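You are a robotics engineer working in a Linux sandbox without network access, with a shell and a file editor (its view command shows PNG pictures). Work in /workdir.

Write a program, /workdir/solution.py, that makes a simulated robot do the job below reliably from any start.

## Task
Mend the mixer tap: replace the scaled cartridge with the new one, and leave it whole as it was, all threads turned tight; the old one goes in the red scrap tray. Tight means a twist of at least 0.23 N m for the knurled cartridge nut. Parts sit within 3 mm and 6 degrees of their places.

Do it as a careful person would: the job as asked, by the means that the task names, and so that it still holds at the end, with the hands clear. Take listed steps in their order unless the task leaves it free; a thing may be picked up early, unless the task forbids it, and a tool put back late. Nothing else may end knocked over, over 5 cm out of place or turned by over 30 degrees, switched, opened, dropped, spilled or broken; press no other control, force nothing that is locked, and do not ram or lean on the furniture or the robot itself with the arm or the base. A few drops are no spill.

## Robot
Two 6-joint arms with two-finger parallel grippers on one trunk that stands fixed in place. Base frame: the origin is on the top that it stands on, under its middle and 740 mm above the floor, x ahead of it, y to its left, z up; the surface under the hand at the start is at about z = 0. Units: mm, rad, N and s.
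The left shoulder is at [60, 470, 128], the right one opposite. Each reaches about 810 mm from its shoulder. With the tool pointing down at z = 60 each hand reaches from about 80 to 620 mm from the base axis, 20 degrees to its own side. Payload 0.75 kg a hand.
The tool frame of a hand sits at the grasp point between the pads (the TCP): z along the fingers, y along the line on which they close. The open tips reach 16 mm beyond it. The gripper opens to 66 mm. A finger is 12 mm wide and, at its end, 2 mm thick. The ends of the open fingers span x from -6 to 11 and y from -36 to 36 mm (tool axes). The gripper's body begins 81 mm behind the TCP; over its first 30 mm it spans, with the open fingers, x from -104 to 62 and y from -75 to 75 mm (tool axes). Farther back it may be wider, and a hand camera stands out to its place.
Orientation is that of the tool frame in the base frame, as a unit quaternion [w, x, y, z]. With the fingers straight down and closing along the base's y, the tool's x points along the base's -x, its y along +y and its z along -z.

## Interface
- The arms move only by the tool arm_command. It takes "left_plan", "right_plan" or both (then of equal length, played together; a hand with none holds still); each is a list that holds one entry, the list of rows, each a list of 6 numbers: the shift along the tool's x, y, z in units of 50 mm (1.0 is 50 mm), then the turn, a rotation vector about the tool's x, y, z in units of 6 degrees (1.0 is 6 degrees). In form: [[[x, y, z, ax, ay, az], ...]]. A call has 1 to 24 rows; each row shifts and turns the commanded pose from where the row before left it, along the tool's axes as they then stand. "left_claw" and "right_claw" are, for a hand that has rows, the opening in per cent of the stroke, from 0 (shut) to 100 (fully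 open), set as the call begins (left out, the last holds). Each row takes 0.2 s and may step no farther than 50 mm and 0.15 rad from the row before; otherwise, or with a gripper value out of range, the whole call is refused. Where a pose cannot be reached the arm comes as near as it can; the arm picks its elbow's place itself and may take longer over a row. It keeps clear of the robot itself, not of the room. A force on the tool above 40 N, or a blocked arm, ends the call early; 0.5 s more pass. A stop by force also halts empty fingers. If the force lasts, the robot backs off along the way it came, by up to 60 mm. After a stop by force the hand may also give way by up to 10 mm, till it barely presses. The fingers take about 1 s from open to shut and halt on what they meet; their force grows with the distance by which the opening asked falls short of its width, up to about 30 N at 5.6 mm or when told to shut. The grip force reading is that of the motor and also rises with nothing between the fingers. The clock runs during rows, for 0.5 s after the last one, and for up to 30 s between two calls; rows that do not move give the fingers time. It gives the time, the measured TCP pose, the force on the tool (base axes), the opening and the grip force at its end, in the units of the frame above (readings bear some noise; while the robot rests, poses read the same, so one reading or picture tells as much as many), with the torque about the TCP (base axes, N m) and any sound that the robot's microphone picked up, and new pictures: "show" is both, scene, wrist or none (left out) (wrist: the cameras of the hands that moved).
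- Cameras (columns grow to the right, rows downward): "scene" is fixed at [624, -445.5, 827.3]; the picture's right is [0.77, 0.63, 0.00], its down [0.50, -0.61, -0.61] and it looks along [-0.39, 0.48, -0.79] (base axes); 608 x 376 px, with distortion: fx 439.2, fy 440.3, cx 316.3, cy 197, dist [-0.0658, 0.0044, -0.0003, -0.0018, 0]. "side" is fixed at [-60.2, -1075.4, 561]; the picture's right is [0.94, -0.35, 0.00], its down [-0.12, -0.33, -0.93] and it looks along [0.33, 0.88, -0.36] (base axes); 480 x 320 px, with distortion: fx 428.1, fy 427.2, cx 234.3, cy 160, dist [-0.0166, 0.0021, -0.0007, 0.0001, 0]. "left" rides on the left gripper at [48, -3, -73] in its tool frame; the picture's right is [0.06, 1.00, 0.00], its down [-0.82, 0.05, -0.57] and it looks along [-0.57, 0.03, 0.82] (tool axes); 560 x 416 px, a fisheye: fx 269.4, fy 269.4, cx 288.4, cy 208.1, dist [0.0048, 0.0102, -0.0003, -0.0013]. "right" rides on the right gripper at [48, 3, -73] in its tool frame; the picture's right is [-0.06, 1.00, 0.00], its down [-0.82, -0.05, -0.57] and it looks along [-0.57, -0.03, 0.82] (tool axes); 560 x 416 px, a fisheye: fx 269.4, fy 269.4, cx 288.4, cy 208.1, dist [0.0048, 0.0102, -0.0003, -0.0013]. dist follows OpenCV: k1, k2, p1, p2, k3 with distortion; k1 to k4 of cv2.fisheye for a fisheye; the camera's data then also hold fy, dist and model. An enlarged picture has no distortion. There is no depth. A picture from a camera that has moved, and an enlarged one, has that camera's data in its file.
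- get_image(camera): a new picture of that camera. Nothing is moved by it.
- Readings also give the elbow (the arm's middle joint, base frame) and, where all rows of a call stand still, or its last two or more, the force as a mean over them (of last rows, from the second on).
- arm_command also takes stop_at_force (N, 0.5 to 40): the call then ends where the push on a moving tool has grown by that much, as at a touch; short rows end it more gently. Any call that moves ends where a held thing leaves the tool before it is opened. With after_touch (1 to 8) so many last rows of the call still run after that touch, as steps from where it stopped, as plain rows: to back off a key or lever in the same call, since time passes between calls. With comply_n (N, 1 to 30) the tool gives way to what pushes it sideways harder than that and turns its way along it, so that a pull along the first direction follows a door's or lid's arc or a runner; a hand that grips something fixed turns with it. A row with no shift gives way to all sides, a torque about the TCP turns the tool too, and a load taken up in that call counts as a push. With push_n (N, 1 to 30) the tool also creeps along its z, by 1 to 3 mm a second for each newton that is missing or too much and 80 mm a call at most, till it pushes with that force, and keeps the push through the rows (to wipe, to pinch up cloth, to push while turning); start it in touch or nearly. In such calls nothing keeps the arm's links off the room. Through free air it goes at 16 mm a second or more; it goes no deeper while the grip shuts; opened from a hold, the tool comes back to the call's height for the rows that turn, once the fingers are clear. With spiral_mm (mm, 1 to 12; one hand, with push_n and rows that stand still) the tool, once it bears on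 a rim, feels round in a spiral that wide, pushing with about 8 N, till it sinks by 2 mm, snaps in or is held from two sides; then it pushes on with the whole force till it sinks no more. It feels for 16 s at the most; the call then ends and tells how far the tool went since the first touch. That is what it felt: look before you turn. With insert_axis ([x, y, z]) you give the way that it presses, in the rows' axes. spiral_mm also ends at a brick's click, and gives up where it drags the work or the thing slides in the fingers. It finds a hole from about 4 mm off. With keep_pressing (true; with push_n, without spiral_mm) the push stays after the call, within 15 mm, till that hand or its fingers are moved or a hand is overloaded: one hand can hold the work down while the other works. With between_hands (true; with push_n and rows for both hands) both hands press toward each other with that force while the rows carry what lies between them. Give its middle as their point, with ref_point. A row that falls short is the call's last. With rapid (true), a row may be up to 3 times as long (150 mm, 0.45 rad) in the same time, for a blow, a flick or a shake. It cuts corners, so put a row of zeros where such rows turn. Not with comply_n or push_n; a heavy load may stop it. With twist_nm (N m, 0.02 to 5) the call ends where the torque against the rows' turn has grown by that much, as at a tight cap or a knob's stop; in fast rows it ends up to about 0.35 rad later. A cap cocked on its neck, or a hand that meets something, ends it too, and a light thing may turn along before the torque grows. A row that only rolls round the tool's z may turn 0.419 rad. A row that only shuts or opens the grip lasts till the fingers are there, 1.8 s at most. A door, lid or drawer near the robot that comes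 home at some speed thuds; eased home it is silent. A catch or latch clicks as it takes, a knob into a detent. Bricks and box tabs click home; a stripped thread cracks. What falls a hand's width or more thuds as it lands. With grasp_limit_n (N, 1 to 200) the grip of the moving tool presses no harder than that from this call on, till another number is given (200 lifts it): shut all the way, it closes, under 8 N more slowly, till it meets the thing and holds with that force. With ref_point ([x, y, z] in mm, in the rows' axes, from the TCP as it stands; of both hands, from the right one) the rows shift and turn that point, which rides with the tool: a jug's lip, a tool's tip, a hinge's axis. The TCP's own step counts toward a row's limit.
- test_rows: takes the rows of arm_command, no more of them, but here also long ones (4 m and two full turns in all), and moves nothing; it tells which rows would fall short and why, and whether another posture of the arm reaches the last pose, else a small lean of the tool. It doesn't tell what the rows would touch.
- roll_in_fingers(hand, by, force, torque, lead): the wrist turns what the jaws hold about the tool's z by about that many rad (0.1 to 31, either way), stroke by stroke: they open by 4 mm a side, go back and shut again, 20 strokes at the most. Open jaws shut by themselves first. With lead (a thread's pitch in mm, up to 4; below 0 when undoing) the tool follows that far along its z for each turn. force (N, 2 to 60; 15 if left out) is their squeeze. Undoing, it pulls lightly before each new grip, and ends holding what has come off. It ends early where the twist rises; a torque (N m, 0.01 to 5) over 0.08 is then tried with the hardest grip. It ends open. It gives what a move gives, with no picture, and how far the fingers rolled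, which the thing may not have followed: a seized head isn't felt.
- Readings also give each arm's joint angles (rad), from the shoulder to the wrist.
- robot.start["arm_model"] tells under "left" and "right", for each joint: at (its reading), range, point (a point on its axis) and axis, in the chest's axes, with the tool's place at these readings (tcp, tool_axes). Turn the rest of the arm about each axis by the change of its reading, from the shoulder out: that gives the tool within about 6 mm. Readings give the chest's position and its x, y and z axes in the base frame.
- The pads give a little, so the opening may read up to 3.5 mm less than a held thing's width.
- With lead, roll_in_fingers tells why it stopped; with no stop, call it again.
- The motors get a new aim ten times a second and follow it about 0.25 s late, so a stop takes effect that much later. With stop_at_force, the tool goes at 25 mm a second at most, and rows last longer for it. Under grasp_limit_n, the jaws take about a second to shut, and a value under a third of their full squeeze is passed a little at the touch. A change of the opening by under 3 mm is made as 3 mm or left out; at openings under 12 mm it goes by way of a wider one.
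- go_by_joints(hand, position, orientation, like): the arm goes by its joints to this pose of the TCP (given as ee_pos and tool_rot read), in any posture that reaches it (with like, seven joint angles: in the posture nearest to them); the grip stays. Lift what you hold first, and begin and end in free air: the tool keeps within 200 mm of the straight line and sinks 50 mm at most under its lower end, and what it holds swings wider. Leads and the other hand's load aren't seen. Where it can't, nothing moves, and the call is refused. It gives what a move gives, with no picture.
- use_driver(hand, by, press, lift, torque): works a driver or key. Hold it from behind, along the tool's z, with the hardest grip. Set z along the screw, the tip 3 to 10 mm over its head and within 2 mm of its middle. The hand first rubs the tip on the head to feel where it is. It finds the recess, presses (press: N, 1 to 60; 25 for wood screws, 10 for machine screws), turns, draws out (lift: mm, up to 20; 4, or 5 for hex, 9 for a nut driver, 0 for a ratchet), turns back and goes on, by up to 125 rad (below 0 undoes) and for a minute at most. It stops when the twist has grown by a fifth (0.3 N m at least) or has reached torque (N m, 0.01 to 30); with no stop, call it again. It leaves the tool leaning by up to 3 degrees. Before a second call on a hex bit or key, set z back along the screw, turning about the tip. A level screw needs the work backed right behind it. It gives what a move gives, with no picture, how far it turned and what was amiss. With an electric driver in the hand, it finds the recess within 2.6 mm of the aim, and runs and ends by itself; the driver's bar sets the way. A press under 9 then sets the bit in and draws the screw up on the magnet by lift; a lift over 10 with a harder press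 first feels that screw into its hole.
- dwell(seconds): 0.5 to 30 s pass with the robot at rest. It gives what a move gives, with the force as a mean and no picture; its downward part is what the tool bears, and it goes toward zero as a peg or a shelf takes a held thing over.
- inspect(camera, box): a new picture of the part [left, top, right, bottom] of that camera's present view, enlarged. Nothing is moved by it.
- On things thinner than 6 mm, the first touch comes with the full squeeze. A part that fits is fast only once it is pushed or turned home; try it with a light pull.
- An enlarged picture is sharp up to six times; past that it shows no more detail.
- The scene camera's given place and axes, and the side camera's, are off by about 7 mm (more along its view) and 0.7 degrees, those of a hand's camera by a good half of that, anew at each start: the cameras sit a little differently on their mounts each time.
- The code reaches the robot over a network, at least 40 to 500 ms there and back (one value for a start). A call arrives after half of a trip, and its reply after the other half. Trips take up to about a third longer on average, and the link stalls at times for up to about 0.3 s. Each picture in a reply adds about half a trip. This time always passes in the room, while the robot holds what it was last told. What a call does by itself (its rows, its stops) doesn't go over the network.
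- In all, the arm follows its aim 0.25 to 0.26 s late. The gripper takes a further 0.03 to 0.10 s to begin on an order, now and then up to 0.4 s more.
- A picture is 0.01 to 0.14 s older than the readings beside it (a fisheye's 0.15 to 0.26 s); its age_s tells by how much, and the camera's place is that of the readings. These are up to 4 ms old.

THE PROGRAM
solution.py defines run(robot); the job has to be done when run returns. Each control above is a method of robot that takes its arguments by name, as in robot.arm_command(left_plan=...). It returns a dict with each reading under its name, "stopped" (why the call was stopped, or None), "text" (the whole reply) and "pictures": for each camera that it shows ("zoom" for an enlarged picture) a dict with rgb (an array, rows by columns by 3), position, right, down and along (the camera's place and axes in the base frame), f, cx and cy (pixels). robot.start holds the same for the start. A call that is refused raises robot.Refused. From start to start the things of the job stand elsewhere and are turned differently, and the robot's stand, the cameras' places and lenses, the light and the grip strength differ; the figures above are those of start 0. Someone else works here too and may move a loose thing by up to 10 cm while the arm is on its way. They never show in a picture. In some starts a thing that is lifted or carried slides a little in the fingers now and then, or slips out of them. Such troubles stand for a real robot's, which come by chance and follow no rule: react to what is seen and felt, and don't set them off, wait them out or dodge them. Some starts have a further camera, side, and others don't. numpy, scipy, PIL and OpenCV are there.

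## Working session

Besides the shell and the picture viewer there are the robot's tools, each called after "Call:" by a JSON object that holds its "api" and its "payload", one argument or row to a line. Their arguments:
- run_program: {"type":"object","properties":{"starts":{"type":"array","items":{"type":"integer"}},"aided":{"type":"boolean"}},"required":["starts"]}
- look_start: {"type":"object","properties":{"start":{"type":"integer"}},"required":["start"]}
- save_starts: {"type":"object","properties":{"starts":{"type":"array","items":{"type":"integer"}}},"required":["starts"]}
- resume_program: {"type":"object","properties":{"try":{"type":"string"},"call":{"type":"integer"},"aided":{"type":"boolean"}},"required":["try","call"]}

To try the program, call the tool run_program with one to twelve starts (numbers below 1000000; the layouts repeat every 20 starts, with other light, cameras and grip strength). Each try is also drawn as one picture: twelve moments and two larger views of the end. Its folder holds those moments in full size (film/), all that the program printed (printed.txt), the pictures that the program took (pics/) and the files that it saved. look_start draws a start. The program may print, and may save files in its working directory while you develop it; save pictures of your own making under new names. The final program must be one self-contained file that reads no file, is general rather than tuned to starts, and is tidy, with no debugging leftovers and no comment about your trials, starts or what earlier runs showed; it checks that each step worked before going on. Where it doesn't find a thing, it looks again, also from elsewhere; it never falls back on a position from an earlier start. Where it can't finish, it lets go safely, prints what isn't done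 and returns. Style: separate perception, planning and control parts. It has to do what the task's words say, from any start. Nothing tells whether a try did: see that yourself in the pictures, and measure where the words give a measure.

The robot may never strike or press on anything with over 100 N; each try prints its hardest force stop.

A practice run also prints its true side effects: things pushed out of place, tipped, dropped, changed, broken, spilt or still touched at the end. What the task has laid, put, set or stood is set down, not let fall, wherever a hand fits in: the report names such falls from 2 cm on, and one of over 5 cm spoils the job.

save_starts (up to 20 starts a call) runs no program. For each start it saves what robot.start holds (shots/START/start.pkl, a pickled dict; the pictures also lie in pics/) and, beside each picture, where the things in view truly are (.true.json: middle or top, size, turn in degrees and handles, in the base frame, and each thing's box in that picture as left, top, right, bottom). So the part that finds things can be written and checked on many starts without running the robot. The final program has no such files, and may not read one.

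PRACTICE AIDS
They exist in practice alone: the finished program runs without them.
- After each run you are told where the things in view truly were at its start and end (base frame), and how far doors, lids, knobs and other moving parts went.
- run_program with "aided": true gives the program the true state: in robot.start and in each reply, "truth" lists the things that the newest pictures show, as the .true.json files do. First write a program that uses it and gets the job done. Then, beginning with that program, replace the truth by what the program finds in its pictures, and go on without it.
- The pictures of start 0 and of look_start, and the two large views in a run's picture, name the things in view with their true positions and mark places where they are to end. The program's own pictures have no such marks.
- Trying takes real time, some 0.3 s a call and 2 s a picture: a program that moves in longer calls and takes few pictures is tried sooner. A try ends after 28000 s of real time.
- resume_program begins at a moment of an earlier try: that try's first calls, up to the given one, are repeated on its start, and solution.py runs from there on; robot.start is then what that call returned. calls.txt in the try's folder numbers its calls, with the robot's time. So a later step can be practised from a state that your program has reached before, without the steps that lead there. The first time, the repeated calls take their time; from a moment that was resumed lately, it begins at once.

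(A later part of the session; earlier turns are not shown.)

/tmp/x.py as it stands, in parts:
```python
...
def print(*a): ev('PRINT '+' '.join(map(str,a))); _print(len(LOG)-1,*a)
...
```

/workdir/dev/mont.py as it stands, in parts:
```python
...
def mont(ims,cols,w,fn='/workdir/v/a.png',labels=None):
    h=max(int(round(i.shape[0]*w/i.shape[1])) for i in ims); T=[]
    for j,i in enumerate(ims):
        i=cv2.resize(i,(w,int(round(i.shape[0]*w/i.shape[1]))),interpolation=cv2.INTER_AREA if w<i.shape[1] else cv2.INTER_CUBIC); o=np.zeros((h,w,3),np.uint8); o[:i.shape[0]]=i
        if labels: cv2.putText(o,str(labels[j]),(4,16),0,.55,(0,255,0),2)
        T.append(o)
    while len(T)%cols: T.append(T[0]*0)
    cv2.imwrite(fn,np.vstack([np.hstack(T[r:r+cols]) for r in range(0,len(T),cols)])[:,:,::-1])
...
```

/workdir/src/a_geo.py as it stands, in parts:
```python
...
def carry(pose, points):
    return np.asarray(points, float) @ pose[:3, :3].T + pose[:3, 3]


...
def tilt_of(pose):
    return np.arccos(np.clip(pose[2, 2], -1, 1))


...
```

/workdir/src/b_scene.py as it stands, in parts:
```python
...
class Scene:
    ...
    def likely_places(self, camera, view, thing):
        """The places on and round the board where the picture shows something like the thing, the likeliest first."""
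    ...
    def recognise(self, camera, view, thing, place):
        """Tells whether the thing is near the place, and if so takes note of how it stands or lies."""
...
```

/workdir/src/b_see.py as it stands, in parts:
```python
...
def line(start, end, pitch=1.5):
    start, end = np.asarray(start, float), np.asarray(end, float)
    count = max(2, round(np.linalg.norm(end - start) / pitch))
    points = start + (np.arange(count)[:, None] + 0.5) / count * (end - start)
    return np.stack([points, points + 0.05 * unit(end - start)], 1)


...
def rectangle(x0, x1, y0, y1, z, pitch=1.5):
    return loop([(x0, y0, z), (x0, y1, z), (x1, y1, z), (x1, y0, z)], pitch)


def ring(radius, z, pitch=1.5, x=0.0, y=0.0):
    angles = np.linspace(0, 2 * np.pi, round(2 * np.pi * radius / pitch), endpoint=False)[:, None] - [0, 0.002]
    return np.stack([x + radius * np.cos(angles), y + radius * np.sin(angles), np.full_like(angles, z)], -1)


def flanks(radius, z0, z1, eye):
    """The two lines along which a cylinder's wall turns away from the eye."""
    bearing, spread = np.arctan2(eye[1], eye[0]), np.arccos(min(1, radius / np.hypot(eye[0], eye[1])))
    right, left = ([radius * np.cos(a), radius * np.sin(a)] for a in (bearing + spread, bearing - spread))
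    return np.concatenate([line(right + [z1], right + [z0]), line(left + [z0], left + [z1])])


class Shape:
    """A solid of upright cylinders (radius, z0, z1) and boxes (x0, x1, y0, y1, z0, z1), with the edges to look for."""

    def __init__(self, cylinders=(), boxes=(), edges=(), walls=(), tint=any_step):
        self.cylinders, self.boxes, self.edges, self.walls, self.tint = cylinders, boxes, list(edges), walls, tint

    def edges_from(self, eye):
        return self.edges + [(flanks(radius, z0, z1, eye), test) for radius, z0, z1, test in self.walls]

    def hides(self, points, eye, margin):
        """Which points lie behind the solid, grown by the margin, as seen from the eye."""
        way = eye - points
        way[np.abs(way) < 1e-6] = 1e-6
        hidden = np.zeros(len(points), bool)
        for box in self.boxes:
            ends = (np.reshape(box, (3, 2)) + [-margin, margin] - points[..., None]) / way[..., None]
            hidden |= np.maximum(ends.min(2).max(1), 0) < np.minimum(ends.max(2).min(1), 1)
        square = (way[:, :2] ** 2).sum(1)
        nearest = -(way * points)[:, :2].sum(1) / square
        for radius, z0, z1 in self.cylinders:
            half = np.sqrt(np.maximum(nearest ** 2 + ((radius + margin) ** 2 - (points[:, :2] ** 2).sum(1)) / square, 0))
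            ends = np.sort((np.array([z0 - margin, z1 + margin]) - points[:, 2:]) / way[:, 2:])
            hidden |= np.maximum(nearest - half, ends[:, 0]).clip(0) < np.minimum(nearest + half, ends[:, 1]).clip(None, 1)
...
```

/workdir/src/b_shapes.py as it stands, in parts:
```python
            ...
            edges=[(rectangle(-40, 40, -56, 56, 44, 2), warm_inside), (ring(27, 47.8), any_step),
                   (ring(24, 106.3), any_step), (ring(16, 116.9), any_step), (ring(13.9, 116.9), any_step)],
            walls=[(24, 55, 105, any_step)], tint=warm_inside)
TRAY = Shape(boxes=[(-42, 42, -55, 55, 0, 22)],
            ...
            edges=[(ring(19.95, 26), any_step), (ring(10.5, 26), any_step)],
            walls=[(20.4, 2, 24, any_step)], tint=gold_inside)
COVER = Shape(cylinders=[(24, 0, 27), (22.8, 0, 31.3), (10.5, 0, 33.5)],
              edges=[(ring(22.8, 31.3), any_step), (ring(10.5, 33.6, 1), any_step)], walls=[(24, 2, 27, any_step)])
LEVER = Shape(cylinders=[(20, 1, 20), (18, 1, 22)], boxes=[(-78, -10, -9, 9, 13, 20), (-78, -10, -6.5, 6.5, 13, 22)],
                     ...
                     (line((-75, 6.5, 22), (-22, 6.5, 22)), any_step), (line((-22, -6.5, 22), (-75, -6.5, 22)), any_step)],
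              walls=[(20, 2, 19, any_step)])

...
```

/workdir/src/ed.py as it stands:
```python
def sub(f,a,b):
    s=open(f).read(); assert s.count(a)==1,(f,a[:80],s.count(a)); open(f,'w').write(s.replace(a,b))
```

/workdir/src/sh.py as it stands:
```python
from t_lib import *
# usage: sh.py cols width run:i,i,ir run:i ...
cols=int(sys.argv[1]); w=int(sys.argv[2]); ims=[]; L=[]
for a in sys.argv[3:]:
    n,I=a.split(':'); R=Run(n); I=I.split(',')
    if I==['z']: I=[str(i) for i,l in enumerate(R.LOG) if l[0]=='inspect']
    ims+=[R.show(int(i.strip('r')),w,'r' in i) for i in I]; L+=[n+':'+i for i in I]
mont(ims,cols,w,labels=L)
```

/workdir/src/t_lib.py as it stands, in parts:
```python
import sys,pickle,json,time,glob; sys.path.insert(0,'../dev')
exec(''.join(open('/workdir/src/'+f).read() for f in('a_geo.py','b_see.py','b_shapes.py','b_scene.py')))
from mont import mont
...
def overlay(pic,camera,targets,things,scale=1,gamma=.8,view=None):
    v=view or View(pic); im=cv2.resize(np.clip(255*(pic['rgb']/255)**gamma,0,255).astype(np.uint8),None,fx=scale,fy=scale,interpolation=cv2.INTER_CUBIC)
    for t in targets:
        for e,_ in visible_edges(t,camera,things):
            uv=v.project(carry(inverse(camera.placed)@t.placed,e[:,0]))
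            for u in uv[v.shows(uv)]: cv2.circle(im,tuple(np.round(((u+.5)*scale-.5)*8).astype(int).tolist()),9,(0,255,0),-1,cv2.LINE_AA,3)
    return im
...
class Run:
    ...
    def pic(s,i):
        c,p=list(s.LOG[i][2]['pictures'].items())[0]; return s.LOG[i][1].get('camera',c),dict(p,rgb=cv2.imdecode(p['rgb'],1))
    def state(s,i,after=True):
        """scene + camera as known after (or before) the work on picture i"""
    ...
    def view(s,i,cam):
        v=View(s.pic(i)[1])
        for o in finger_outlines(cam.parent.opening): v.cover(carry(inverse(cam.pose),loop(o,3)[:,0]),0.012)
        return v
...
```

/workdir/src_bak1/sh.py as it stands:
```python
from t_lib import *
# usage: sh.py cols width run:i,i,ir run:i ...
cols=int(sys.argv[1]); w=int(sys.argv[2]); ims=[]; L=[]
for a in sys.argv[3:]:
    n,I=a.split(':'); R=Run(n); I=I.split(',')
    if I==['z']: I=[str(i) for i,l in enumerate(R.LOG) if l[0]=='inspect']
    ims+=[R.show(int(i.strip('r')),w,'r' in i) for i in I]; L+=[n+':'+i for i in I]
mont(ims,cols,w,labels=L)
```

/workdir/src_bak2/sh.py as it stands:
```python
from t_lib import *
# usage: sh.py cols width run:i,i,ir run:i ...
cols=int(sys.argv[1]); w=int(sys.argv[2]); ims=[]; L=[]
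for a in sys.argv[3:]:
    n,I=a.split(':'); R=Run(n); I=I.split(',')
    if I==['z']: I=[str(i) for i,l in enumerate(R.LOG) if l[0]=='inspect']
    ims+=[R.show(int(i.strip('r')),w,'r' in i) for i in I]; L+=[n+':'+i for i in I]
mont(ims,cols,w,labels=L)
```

Call:
{"api": "run_program", "payload": {
  "starts": [41,43,45,46,50,52,55,56,57,58],
  "aided": true
}}

```text
start 41: the program ran to its end; ended at 344 s after 247 calls; force stops 0; side effects: mixer worn was dropped, not set down; picture: runs/033_start41/film.png
truly, at the start (base frame, mm): new cartridge middle [359.0, 194.0, 38.0], turned -32.0 degrees; cartridge cover middle [320.0, 30.0, 124.0], turned -90.0 degrees; mixer lever middle [291.0, 30.0, 156.0], turned -90.0 degrees; mixer scrap top [255.0, -175.0, 13.0], turned -90.0 degrees; red scrap tray middle [255.0, -175.0, 20.0], turned -90.0 degrees; basin mixer tap middle [292.0, 30.0, 63.0], turned -90.0 degrees; grey work board middle [310.0, 30.0, 11.0], turned -90.0 degrees; tap leaflet middle [579.0, -10.0, 133.0], turned -90.0 degrees
truly, at the end (base frame, mm): new cartridge middle [319.0, 113.0, 30.0], turned 84.0 degrees; cartridge cover middle [260.0, 287.0, 26.0], turned 27.0 degrees; knurled cartridge nut middle [369.0, 139.0, 22.0], turned -157.0 degrees; mixer lever middle [289.0, 145.0, 20.0], turned -92.0 degrees; scaled cartridge middle [338.0, -106.0, 22.0], turned -146.0 degrees; mixer scrap top [254.0, -184.0, 13.0], turned -95.0 degrees; basin mixer tap middle [292.0, 30.0, 63.0], turned -90.0 degrees; grey work board middle [310.0, 30.0, 11.0], turned -90.0 degrees; tap leaflet middle [579.0, -10.0, 133.0], turned -90.0 degrees; red scrap tray middle [254.0, -184.0, 20.0], turned -95.0 degrees
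lever [ -2. 108. 204.] -> [-31. 100.  20.] tilt 0 [9.0, 31.0] [34, 38]
cover [-94. 189. 177.] -> [-61. 242.  26.] tilt 180 [9.0, 43.0] [74, 78]
nut [ 37.  65. 183.] -> [47. 94. 22.] tilt 180 [9.0, 35.0] [174, 178]
old c [ -29. -113.  112.] -> [  17. -151.   22.] tilt 90 [5.0, 39.0] [213, 217]
new c [ 35.  94. 146.] -> [-2. 68. 30.] tilt 95 [12.0, 48.0] [243, 247]
calls 248 pics 57 clock 344.1 real 352 cpu 11

start 43: the program ran to its end; ended at 383 s after 269 calls; force stops 0; side effects: mixer worn was dropped, not set down; picture: runs/033_start43/film.png
truly, at the start (base frame, mm): new cartridge middle [301.0, 169.0, 38.0], turned 121.0 degrees; cartridge cover middle [270.0, 30.0, 124.0], turned -90.0 degrees; mixer lever middle [241.0, 30.0, 156.0], turned -90.0 degrees; mixer scrap top [205.0, -175.0, 13.0], turned -90.0 degrees; red scrap tray middle [205.0, -175.0, 20.0], turned -90.0 degrees; basin mixer tap middle [242.0, 30.0, 63.0], turned -90.0 degrees; grey work board middle [260.0, 30.0, 11.0], turned -90.0 degrees; tap leaflet middle [523.0, -12.0, 133.0], turned -89.0 degrees
truly, at the end (base frame, mm): new cartridge middle [296.0, 240.0, 38.0], turned -10.0 degrees; cartridge cover middle [312.0, 159.0, 33.0], turned 141.0 degrees; knurled cartridge nut middle [340.0, 244.0, 22.0], turned 143.0 degrees; mixer lever middle [211.0, 202.0, 20.0], turned -90.0 degrees; scaled cartridge middle [299.0, -119.0, 22.0], turned 12.0 degrees; mixer scrap top [204.0, -179.0, 13.0], turned -92.0 degrees; basin mixer tap middle [242.0, 30.0, 63.0], turned -89.0 degrees; grey work board middle [260.0, 30.0, 11.0], turned -90.0 degrees; tap leaflet middle [523.0, -12.0, 133.0], turned -89.0 degrees; red scrap tray middle [204.0, -179.0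, 20.0], turned -92.0 degrees
lever [-28. 169. 195.] -> [-47. 169.  20.] tilt 0 [9.0, 31.0] [36, 40]
cover [ 44.  77. 183.] -> [ 41. 133.  32.] tilt 90 [4.0, 61.0] [75, 79]
nut [ 63. 218. 182.] -> [ 71. 213.  22.] tilt 0 [9.0, 35.0] [171, 175]
old c [-22. -86. 122.] -> [  35. -153.   22.] tilt 90 [4.0, 39.0] [206, 210]
216 Trouble: the new cartridge is not where it was
233 Trouble: the fingers were held up on their way round the new cartridge
new c [  6. 160. 172.] -> [ 37. 206.  38.] tilt 0 [9.0, 67.0] [265, 269]
calls 270 pics 64 clock 382.8 real 389 cpu 13

start 45: the program ran to its end; ended at 342 s after 245 calls; force stops 0; side effects: mixer worn was dropped, not set down; picture: runs/033_start45/film.png
truly, at the start (base frame, mm): new cartridge middle [262.0, 220.0, 38.0], turned -61.0 degrees; cartridge cover middle [320.0, 30.0, 124.0], turned -90.0 degrees; mixer lever middle [291.0, 30.0, 156.0], turned -90.0 degrees; mixer scrap top [255.0, -175.0, 13.0], turned -90.0 degrees; basin mixer tap middle [292.0, 30.0, 63.0], turned -90.0 degrees; red scrap tray middle [255.0, -175.0, 20.0], turned -90.0 degrees; grey work board middle [310.0, 30.0, 11.0], turned -90.0 degrees; tap leaflet middle [574.0, -16.0, 133.0], turned -87.0 degrees
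truly, at the end (base frame, mm): new cartridge middle [265.0, 217.0, 38.0], turned -58.0 degrees; cartridge cover middle [409.0, 195.0, 26.0], turned -9.0 degrees; knurled cartridge nut middle [240.0, 132.0, 22.0], turned 66.0 degrees; mixer lever middle [365.0, 287.0, 25.0], turned 145.0 degrees; scaled cartridge middle [240.0, -77.0, 22.0], turned -124.0 degrees; mixer scrap top [255.0, -175.0, 13.0], turned -90.0 degrees; basin mixer tap middle [294.0, 31.0, 63.0], turned -87.0 degrees; grey work board middle [310.0, 30.0, 11.0], turned -90.0 degrees; red scrap tray middle [255.0, -175.0, 20.0], turned -90.0 degrees; tap leaflet middle [574.0, -16.0, 133.0], turned -87.0 degrees
lever [ 68. 202. 192.] -> [ 48. 256.  25.] tilt 90 [-2.0, 52.0] [37, 41]
cover [ 36. 100. 178.] -> [ 91. 163.  26.] tilt 180 [9.0, 43.0] [75, 79]
nut [-84. 100. 182.] -> [-79. 103.  22.] tilt 0 [9.0, 35.0] [169, 173]
old c [ -28. -121.  109.] -> [ -82. -106.   22.] tilt 90 [6.0, 37.0] [205, 209]
216 Trouble: the new cartridge has moved
new c [-56. 189. 142.] -> [-53. 187.  38.] tilt 0 [9.0, 67.0] [241, 245]
calls 246 pics 59 clock 341.6 real 364 cpu 12

start 46: the program ran to its end; ended at 370 s after 243 calls; force stops 0; side effects: mixer worn was dropped, not set down; picture: runs/033_start46/film.png
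truly, at the start (base frame, mm): new cartridge middle [312.0, 222.0, 38.0], turned 139.0 degrees; cartridge cover middle [320.0, 30.0, 124.0], turned -90.0 degrees; mixer lever middle [291.0, 30.0, 156.0], turned -90.0 degrees; mixer scrap top [255.0, -175.0, 13.0], turned -90.0 degrees; red scrap tray middle [255.0, -175.0, 20.0], turned -90.0 degrees; basin mixer tap middle [292.0, 30.0, 63.0], turned -90.0 degrees; grey work board middle [310.0, 30.0, 11.0], turned -90.0 degrees; tap leaflet middle [587.0, -52.0, 133.0], turned -87.0 degrees
truly, at the end (base frame, mm): new cartridge middle [286.0, 254.0, 22.0], turned 12.0 degrees; cartridge cover middle [145.0, 363.0, 17.0], turned 109.0 degrees; knurled cartridge nut middle [220.0, 168.0, 22.0], turned 85.0 degrees; mixer lever middle [356.0, 216.0, 20.0], turned 110.0 degrees; scaled cartridge middle [319.0, -134.0, 22.0], turned 7.0 degrees; mixer scrap top [255.0, -175.0, 13.0], turned -90.0 degrees; basin mixer tap middle [296.0, 33.0, 63.0], turned -86.0 degrees; grey work board middle [310.0, 30.0, 11.0], turned -90.0 degrees; red scrap tray middle [255.0, -175.0, 20.0], turned -90.0 degrees; tap leaflet middle [587.0, -52.0, 133.0], turned -87.0 degrees
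lever [ 73. 132. 128.] -> [ 45. 190.  20.] tilt 180 [9.0, 31.0] [36, 40]
cover [-40.  57. 187.] -> [-165.  338.   17.] tilt 180 [0.0, 34.0] [75, 79]
nut [-99. 138. 164.] -> [-91. 143.  22.] tilt 0 [9.0, 35.0] [172, 176]
old c [-12. -60. 132.] -> [   7. -160.   22.] tilt 90 [9.0, 34.0] [208, 212]
new c [ -8. 191.  88.] -> [-25. 228.  22.] tilt 90 [8.0, 36.0] [239, 243]
calls 244 pics 57 clock 369.0 real 367 cpu 11

start 50: the program ran to its end; ended at 510 s after 362 calls; force stops 1, the hardest at 40 N; side effects: mixer worn was dropped, not set down; picture: runs/033_start50/film.png
truly, at the start (base frame, mm): new cartridge middle [298.0, 102.0, 38.0], turned -80.0 degrees; cartridge cover middle [320.0, -20.0, 124.0], turned -90.0 degrees; mixer lever middle [291.0, -20.0, 156.0], turned -90.0 degrees; mixer scrap top [255.0, -225.0, 13.0], turned -90.0 degrees; basin mixer tap middle [292.0, -20.0, 63.0], turned -90.0 degrees; red scrap tray middle [255.0, -225.0, 20.0], turned -90.0 degrees; grey work board middle [310.0, -20.0, 11.0], turned -90.0 degrees; tap leaflet middle [583.0, -63.0, 133.0], turned -90.0 degrees
truly, at the end (base frame, mm): new cartridge middle [307.0, 588.0, 10.0], turned 90.0 degrees; cartridge cover middle [249.0, -206.0, 30.0], turned -67.0 degrees; knurled cartridge nut middle [355.0, -168.0, 22.0], turned 66.0 degrees; mixer lever middle [337.0, 57.0, 43.0], turned -137.0 degrees; scaled cartridge middle [306.0, -110.0, 23.0], turned -91.0 degrees; mixer scrap top [255.0, -225.0, 13.0], turned -90.0 degrees; red scrap tray middle [255.0, -225.0, 20.0], turned -90.0 degrees; basin mixer tap middle [293.0, -21.0, 63.0], turned -91.0 degrees; grey work board middle [310.0, -20.0, 11.0], turned -90.0 degrees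; tap leaflet middle [583.0, -63.0, 133.0], turned -90.0 degrees
lever [ 40. 112. 119.] -> [18. 75. 44.] tilt 90 [1.0, 87.0] [35, 39]
cover [  63. -151.  184.] -> [ -77. -179.   37.] tilt 151 [8.0, 66.0] [74, 78]
nut [  64. -204.  178.] -> [  34. -150.   22.] tilt 180 [9.0, 35.0] [179, 183]
old c [ -31. -135.  105.] -> [-15. -92.  23.] tilt 88 [9.0, 36.0] [211, 215]
239 Trouble: the left hand was stopped on its way: stopped in row 12 (left hand): the arm was blocked (hand on something outside); the commanded pose is now the measured one
259 Trouble: the new cartridge is not where it was
278 Trouble: the new cartridge is not where it was
310 Trouble: the new cartridge is not where it was
336 Trouble: the new cartridge is not where it was
362 Trouble: the new cartridge is not where it was
362 Traceback (most recent call last):
  File "solution.py", line 1518, in run
    try: _run(Spy(robot))
         ~~~~^^^^^^^^^^^^
  File "solution.py", line 1442, in run
    Job(robot).run()
    ~~~~~~~~~~~~~~^^
  File "solution.py", line 1549, in jobrun
    self.attempt(one)
    ~~~~~~~~~~~~^^^^^
  File "solution.py", line 1406, in attempt
    raise Fatal("too many tries")
<run_path>.Fatal: too many tries

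calls 363 pics 111 clock 509.6 real 502 cpu 30

start 52: the program ran to its end; ended at 341 s after 238 calls; force stops 0; side effects: mixer worn was dropped, not set down; picture: runs/033_start52/film.png
truly, at the start (base frame, mm): new cartridge middle [375.0, 217.0, 38.0], turned 170.0 degrees; cartridge cover middle [320.0, 30.0, 124.0], turned -90.0 degrees; mixer lever middle [291.0, 30.0, 156.0], turned -90.0 degrees; mixer scrap top [255.0, -175.0, 13.0], turned -90.0 degrees; basin mixer tap middle [292.0, 30.0, 63.0], turned -90.0 degrees; red scrap tray middle [255.0, -175.0, 20.0], turned -90.0 degrees; grey work board middle [310.0, 30.0, 11.0], turned -90.0 degrees; tap leaflet middle [578.0, 24.0, 133.0], turned -89.0 degrees
truly, at the end (base frame, mm): new cartridge middle [342.0, 217.0, 22.0], turned -156.0 degrees; cartridge cover middle [223.0, 183.0, 26.0], turned -86.0 degrees; knurled cartridge nut middle [297.0, 242.0, 22.0], turned -122.0 degrees; mixer lever middle [129.0, 275.0, 11.0], turned 178.0 degrees; scaled cartridge middle [320.0, -76.0, 22.0], turned 71.0 degrees; mixer scrap top [255.0, -175.0, 13.0], turned -90.0 degrees; basin mixer tap middle [295.0, 32.0, 63.0], turned -86.0 degrees; grey work board middle [310.0, 30.0, 11.0], turned -90.0 degrees; tap leaflet middle [578.0, 24.0, 133.0], turned -89.0 degrees; red scrap tray middle [255.0, -175.0, 20.0], turned -90.0 degrees
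lever [-10.  68. 197.] -> [-201.  237.   11.] tilt 180 [0.0, 22.0] [33, 37]
cover [-96. 153. 174.] -> [-106.  146.   26.] tilt 0 [9.0, 43.0] [70, 74]
nut [-24. 211. 187.] -> [-33. 206.  22.] tilt 0 [9.0, 35.0] [168, 172]
old c [ -36. -138.  100.] -> [  -6. -112.   22.] tilt 90 [4.0, 39.0] [204, 208]
new c [ 48. 127. 144.] -> [ 12. 182.  22.] tilt 90 [5.0, 38.0] [234, 238]
calls 239 pics 57 clock 341.0 real 352 cpu 11

start 55: the program ran to its end; ended at 411 s after 251 calls; force stops 0; side effects: mixer worn was dropped, not set down; picture: runs/033_start55/film.png
truly, at the start (base frame, mm): new cartridge middle [415.0, -1.0, 38.0], turned 121.0 degrees; cartridge cover middle [320.0, 30.0, 124.0], turned -90.0 degrees; mixer lever middle [291.0, 30.0, 156.0], turned -90.0 degrees; mixer scrap top [255.0, -175.0, 13.0], turned -90.0 degrees; basin mixer tap middle [292.0, 30.0, 63.0], turned -90.0 degrees; red scrap tray middle [255.0, -175.0, 20.0], turned -90.0 degrees; grey work board middle [310.0, 30.0, 11.0], turned -90.0 degrees; tap leaflet middle [585.0, 49.0, 133.0], turned -92.0 degrees
truly, at the end (base frame, mm): new cartridge middle [397.0, 41.0, 22.0], turned 23.0 degrees; cartridge cover middle [382.0, 185.0, 26.0], turned -86.0 degrees; knurled cartridge nut middle [335.0, 180.0, 22.0], turned -62.0 degrees; mixer lever middle [255.0, 205.0, 20.0], turned -89.0 degrees; scaled cartridge middle [268.0, -74.0, 22.0], turned -79.0 degrees; mixer scrap top [255.0, -176.0, 13.0], turned -90.0 degrees; basin mixer tap middle [292.0, 31.0, 63.0], turned -90.0 degrees; grey work board middle [310.0, 30.0, 11.0], turned -90.0 degrees; tap leaflet middle [585.0, 49.0, 133.0], turned -92.0 degrees; red scrap tray middle [255.0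, -176.0, 20.0], turned -90.0 degrees
lever [-36. 175. 124.] -> [-77. 175.  20.] tilt 0 [9.0, 31.0] [48, 52]
cover [ 58. 152. 173.] -> [ 47. 154.  26.] tilt 0 [9.0, 43.0] [86, 90]
nut [ 26.  85. 191.] -> [  2. 150.  22.] tilt 180 [9.0, 35.0] [180, 184]
old c [-23. -88. 121.] -> [ -69. -103.   22.] tilt 90 [8.0, 35.0] [216, 220]
new c [ 97. -32.  93.] -> [62. 10. 22.] tilt 90 [7.0, 36.0] [247, 251]
calls 252 pics 65 clock 410.4 real 410 cpu 16

start 56: the program ran to its end; ended at 375 s after 236 calls; force stops 0; side effects: mixer worn was dropped, not set down; picture: runs/033_start56/film.png
truly, at the start (base frame, mm): new cartridge middle [317.0, 202.0, 38.0], turned -78.0 degrees; cartridge cover middle [320.0, 30.0, 124.0], turned -90.0 degrees; mixer lever middle [291.0, 30.0, 156.0], turned -90.0 degrees; mixer scrap top [255.0, -175.0, 13.0], turned -90.0 degrees; basin mixer tap middle [292.0, 30.0, 63.0], turned -90.0 degrees; red scrap tray middle [255.0, -175.0, 20.0], turned -90.0 degrees; grey work board middle [310.0, 30.0, 11.0], turned -90.0 degrees; tap leaflet middle [591.0, 32.0, 133.0], turned -90.0 degrees
truly, at the end (base frame, mm): new cartridge middle [317.0, 204.0, 38.0], turned -77.0 degrees; cartridge cover middle [209.0, 317.0, 26.0], turned 125.0 degrees; knurled cartridge nut middle [370.0, 253.0, 22.0], turned 70.0 degrees; mixer lever middle [380.0, 166.0, 20.0], turned 23.0 degrees; scaled cartridge middle [298.0, -87.0, 22.0], turned -1.0 degrees; mixer scrap top [255.0, -175.0, 13.0], turned -90.0 degrees; basin mixer tap middle [292.0, 30.0, 63.0], turned -90.0 degrees; grey work board middle [310.0, 30.0, 11.0], turned -90.0 degrees; red scrap tray middle [255.0, -175.0, 20.0], turned -90.0 degrees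; tap leaflet middle [591.0, 32.0, 133.0], turned -90.0 degrees
lever [ 45.  54. 156.] -> [ 40. 148.  20.] tilt 180 [9.0, 31.0] [35, 39]
cover [-92. 211. 146.] -> [-132.  297.   26.] tilt 180 [9.0, 43.0] [72, 76]
nut [ 50. 223. 180.] -> [ 29. 235.  22.] tilt 0 [9.0, 35.0] [166, 170]
old c [-12. -48. 133.] -> [ -40. -105.   22.] tilt 90 [4.0, 39.0] [200, 204]
new c [ -4. 174. 141.] -> [-23. 186.  38.] tilt 0 [9.0, 67.0] [232, 236]
calls 237 pics 57 clock 374.1 real 388 cpu 12

start 57: the program ran to its end; ended at 466 s after 248 calls; force stops 0; side effects: mixer worn was dropped, not set down; picture: runs/033_start57/film.png
truly, at the start (base frame, mm): new cartridge middle [338.0, 257.0, 38.0], turned 165.0 degrees; cartridge cover middle [320.0, 80.0, 124.0], turned -90.0 degrees; mixer lever middle [291.0, 80.0, 156.0], turned -90.0 degrees; mixer scrap top [255.0, -125.0, 13.0], turned -90.0 degrees; basin mixer tap middle [292.0, 80.0, 63.0], turned -90.0 degrees; grey work board middle [310.0, 80.0, 11.0], turned -90.0 degrees; tap leaflet middle [598.0, 111.0, 133.0], turned -91.0 degrees; red scrap tray middle [255.0, -125.0, 20.0], turned -90.0 degrees
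truly, at the end (base frame, mm): new cartridge middle [339.0, 257.0, 38.0], turned 170.0 degrees; cartridge cover middle [373.0, 302.0, 26.0], turned -90.0 degrees; knurled cartridge nut middle [223.0, 195.0, 22.0], turned 106.0 degrees; mixer lever middle [278.0, 293.0, 20.0], turned -85.0 degrees; scaled cartridge middle [286.0, -27.0, 22.0], turned 0.0 degrees; mixer scrap top [255.0, -125.0, 13.0], turned -90.0 degrees; basin mixer tap middle [293.0, 81.0, 63.0], turned -88.0 degrees; grey work board middle [310.0, 80.0, 11.0], turned -90.0 degrees; tap leaflet middle [598.0, 111.0, 133.0], turned -91.0 degrees; red scrap tray middle [255.0, -125.0, 20.0], turned -90.0 degrees
lever [-13. 217.  90.] -> [-56. 216.  20.] tilt 0 [9.0, 31.0] [36, 40]
cover [ 52. 222. 180.] -> [ 39. 226.  26.] tilt 0 [9.0, 43.0] [74, 78]
nut [-97. 115. 125.] -> [-109.  117.   22.] tilt 0 [9.0, 35.0] [173, 177]
old c [ -33. -150.   90.] -> [ -43. -104.   22.] tilt 90 [7.0, 36.0] [214, 218]
new c [ 19. 178.  77.] -> [  6. 181.  38.] tilt 0 [9.0, 67.0] [244, 248]
calls 249 pics 57 clock 464.7 real 455 cpu 12

start 58: the program ran to its end; ended at 378 s after 250 calls; force stops 0; side effects: none; picture: runs/033_start58/film.png
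truly, at the start (base frame, mm): new cartridge middle [171.0, 96.0, 38.0], turned 135.0 degrees; cartridge cover middle [220.0, -20.0, 124.0], turned -90.0 degrees; mixer lever middle [191.0, -20.0, 156.0], turned -90.0 degrees; mixer scrap top [155.0, -225.0, 13.0], turned -90.0 degrees; basin mixer tap middle [192.0, -20.0, 63.0], turned -90.0 degrees; tap leaflet middle [483.0, -51.0, 133.0], turned -90.0 degrees; grey work board middle [210.0, -20.0, 11.0], turned -90.0 degrees; red scrap tray middle [155.0, -225.0, 20.0], turned -90.0 degrees
truly, at the end (base frame, mm): new cartridge middle [170.0, 99.0, 38.0], turned 137.0 degrees; cartridge cover middle [282.0, -217.0, 26.0], turned -89.0 degrees; knurled cartridge nut middle [211.0, 235.0, 22.0], turned 89.0 degrees; mixer lever middle [247.0, 102.0, 20.0], turned -87.0 degrees; scaled cartridge middle [250.0, -159.0, 22.0], turned 158.0 degrees; mixer scrap top [155.0, -225.0, 13.0], turned -90.0 degrees; basin mixer tap middle [191.0, -20.0, 63.0], turned -90.0 degrees; grey work board middle [210.0, -20.0, 11.0], turned -90.0 degrees; tap leaflet middle [483.0, -51.0, 133.0], turned -90.0 degrees; red scrap tray middle [155.0, -225.0, 20.0], turned -90.0 degrees
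lever [ 55. 123. 199.] -> [ 22. 109.  20.] tilt 0 [9.0, 31.0] [38, 42]
cover [  65. -195.  178.] -> [  56. -211.   26.] tilt 0 [9.0, 43.0] [79, 83]
nut [-85. 156. 184.] -> [-13. 242.  22.] tilt 0 [9.0, 35.0] [176, 180]
old c [ -41. -153.   90.] -> [  24. -152.   22.] tilt 90 [7.0, 36.0] [213, 217]
new c [-51. 119.  93.] -> [-55. 106.  38.] tilt 0 [9.0, 67.0] [246, 250]
calls 251 pics 58 clock 377.7 real 376 cpu 12
```

```bash
cd /workdir/src; python3 sh.py 5 384 33_41:74r,174r,213r,243r 33_43:75r,79r,206r 33_45:37r,41r,79r,209r 33_46:36r,40r,243r 33_50:35r,74r,179r 33_52:33r,238r 33_56:39r
```

```text
(no output)
```

View /workdir/v/a.png

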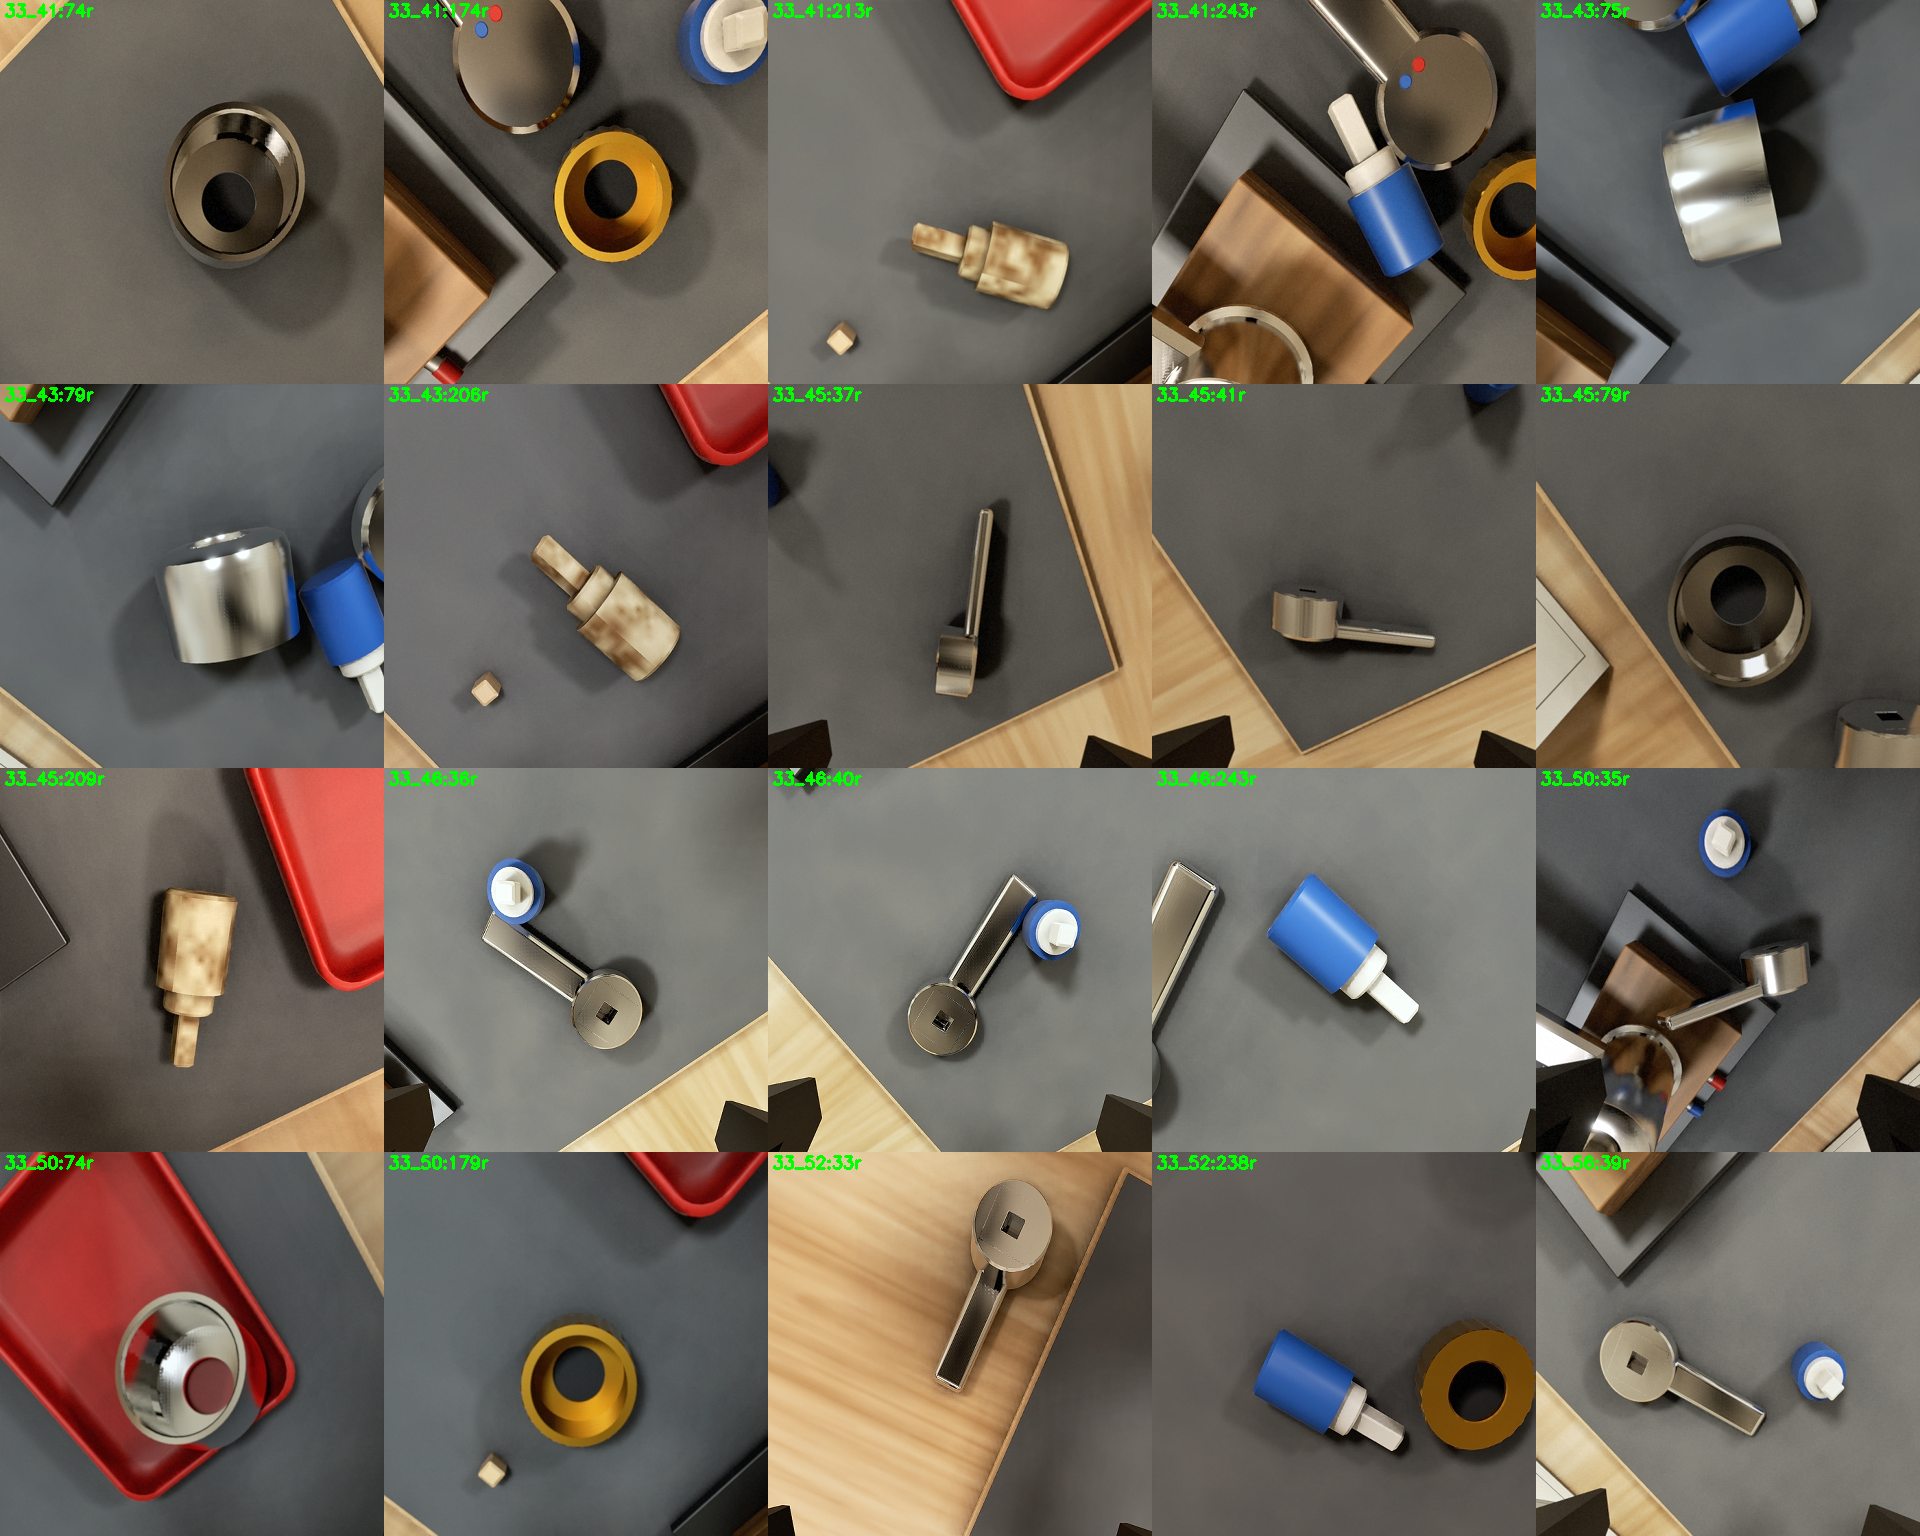

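```bash
cd /workdir/src; python3 - <<'E'
from ed import sub
sub('b_see.py','''    """A solid of upright cylinders (radius, z0, z1) and boxes (x0, x1, y0, y1, z0, z1), with the edges to look for."""

    def __init__(self, cylinders=(), boxes=(), edges=(), walls=(), tint=any_step):
        self.cylinders, self.boxes, self.edges, self.walls, self.tint = cylinders, boxes, list(edges), walls, tint

    def edges_from(self, eye):
        return self.edges + [(flanks(radius, z0, z1, eye), test) for radius, z0, z1, test in self.walls]
''','''    """A solid of upright cylinders (radius, z0, z1) and boxes (x0, x1, y0, y1, z0, z1), with the edges to look for.

    The edges of the underside count only in a view from the side or from below. The tint tells the solid from the board.
    """

    def __init__(self, cylinders=(), boxes=(), edges=(), underside=(), walls=(), tint=any_step):
        self.cylinders, self.boxes, self.walls, self.tint = cylinders, boxes, walls, tint
        self.edges, self.underside = list(edges), [(edge, any_step) for edge in underside]

    def edges_from(self, eye):
        edges = self.edges + self.underside * bool(eye[2] - 20 < 0.4 * np.hypot(eye[0], eye[1]))
        edges = [(edge if eye[2] > edge[0, 0, 2] else edge[:, ::-1], test) for edge, test in edges]
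        return edges + [(flanks(radius, z0, z1, eye), test) for radius, z0, z1, test in self.walls]
''')
sub('b_shapes.py','''            walls=[(20.4, 2, 24, any_step)]''','''            underside=[ring(19.95, 0), ring(16.3, 0)], walls=[(20.4, 2, 24, any_step)]''')
sub('b_shapes.py','''any_step)], walls=[(24, 2, 27, any_step)])''','''any_step)],
              underside=[ring(24, 0), ring(21.5, 0)], walls=[(24, 2, 27, any_step)])''')
sub('b_shapes.py','''              walls=[(20, 2, 19, any_step)])''','''              underside=[ring(20, 1), rectangle(-4.3, 4.3, -4.3, 4.3, 1, 1),
                         line((-75, 6.5, 13), (-22, 6.5, 13)), line((-22, -6.5, 13), (-75, -6.5, 13))],
              walls=[(20, 2, 19, any_step)])''')
E
cat > t9.py <<'E'
from t_lib import *
import re
from multiprocessing import Pool
NAMES={'lever':('lever','mixer lever'),'cover':('cover','cartridge cover'),'nut':('nut','knurled cartridge nut'),'old c':('old','scaled cartridge'),'new c':('new','new cartridge')}
def cases():
    C=[]
    for d in sorted(glob.glob('/workdir/runs/033_*')):
        for l in open(d+'/printed.txt'):
            m=re.match(r'(\w+(?: c)?) \[.*-> \[(.*?)\] tilt (\d+) .* \[(\d+), (\d+)\]',l)
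            if m: C+=[('33_'+d.split('start')[1],m[1],np.array(m[2].split(),float),int(m[3]),int(m[k])) for k in(4,5)]
    return C
RUNS={}
def setup(c):
    n,name,p,tilt,i=c; R=RUNS.setdefault(n,None) or Run(n); RUNS[n]=R
    sc,cam=R.state(i,False); part=getattr(sc,NAMES[name][0]); part.parent=None
    for t in sc.things:
        if isinstance(t,Part) and t.parent is None and t is not sc.new: t.pose=t.pose
    return R,sc,cam,part
def one(c):
    R,sc,cam,part=setup(c); n,name,p,tilt,i=c; t0=time.process_time()
    P=sc.likely_places(cam,R.view(i-1,cam),part); rank=next((k for k,q in enumerate(P) if np.hypot(*(q-p)[:2])<(45 if name=='lever' else 25)),-1)
    S=[]; m=sc.measure
    def mm(*a): r=m(*a); S.append(round(float(r),2)); return r
    sc.measure=mm; ok=sc.recognise(cam,R.view(i,cam),part,P[rank] if rank>=0 else np.r_[p[:2]+8,25])
    mid=carry(part.placed,[-29*(name=='lever'),0,part.height/2]); im=overlay(R.pic(i)[1],cam,[part] if ok else [],sc.things,.7,view=R.view(i,cam))
    return c,rank,ok,S,round(57.3*tilt_of(part.placed)),(mid-p).round(),round(time.process_time()-t0,1),im
if __name__=='__main__':
    C=[c for c in cases() if c[1][:3] in sys.argv[1].split(',') or sys.argv[1]=='all']; res=Pool(4).map(one,C); ims=[];L=[]
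    for c,rank,ok,S,t,d,cpu,im in sorted(res,key=lambda r:(r[0][1],r[0][3])):
        bad=not ok or abs(t-c[3])>10 or np.hypot(*d[:2])>6
        if bad or len(sys.argv)>2: print(c[0],c[4],c[1],c[3],'rank',rank,ok,S,t,d,cpu,'BAD'*bad)
        if bad or (len(sys.argv)>2 and c[3]>0): ims.append(im); L.append(f'{c[0]}:{c[4]}')
    print(len(res),'ranks',np.bincount([r[1]+1 for r in res]),'min best',min(max(r[3]) for r in res if r[2]),'cpu',max(r[6] for r in res))
    if ims: mont(ims[:20],5,384,labels=L[:20])
E
nproc; time python3 t9.py all
```

```text
2Traceback (most recent call last):
  File "/workdir/src/t9.py", line 31, in <module>
    if bad or len(sys.argv)>2: print(c[0],c[4],c[1],c[3],'rank',rank,ok,S,t,d,cpu,'BAD'*bad)
                                                                                  ~~~~~^~~~
TypeError: can't multiply sequence by non-int of type 'numpy.bool'

real	1m21.486s
user	2m38.399s
sys	0m1.351s
```

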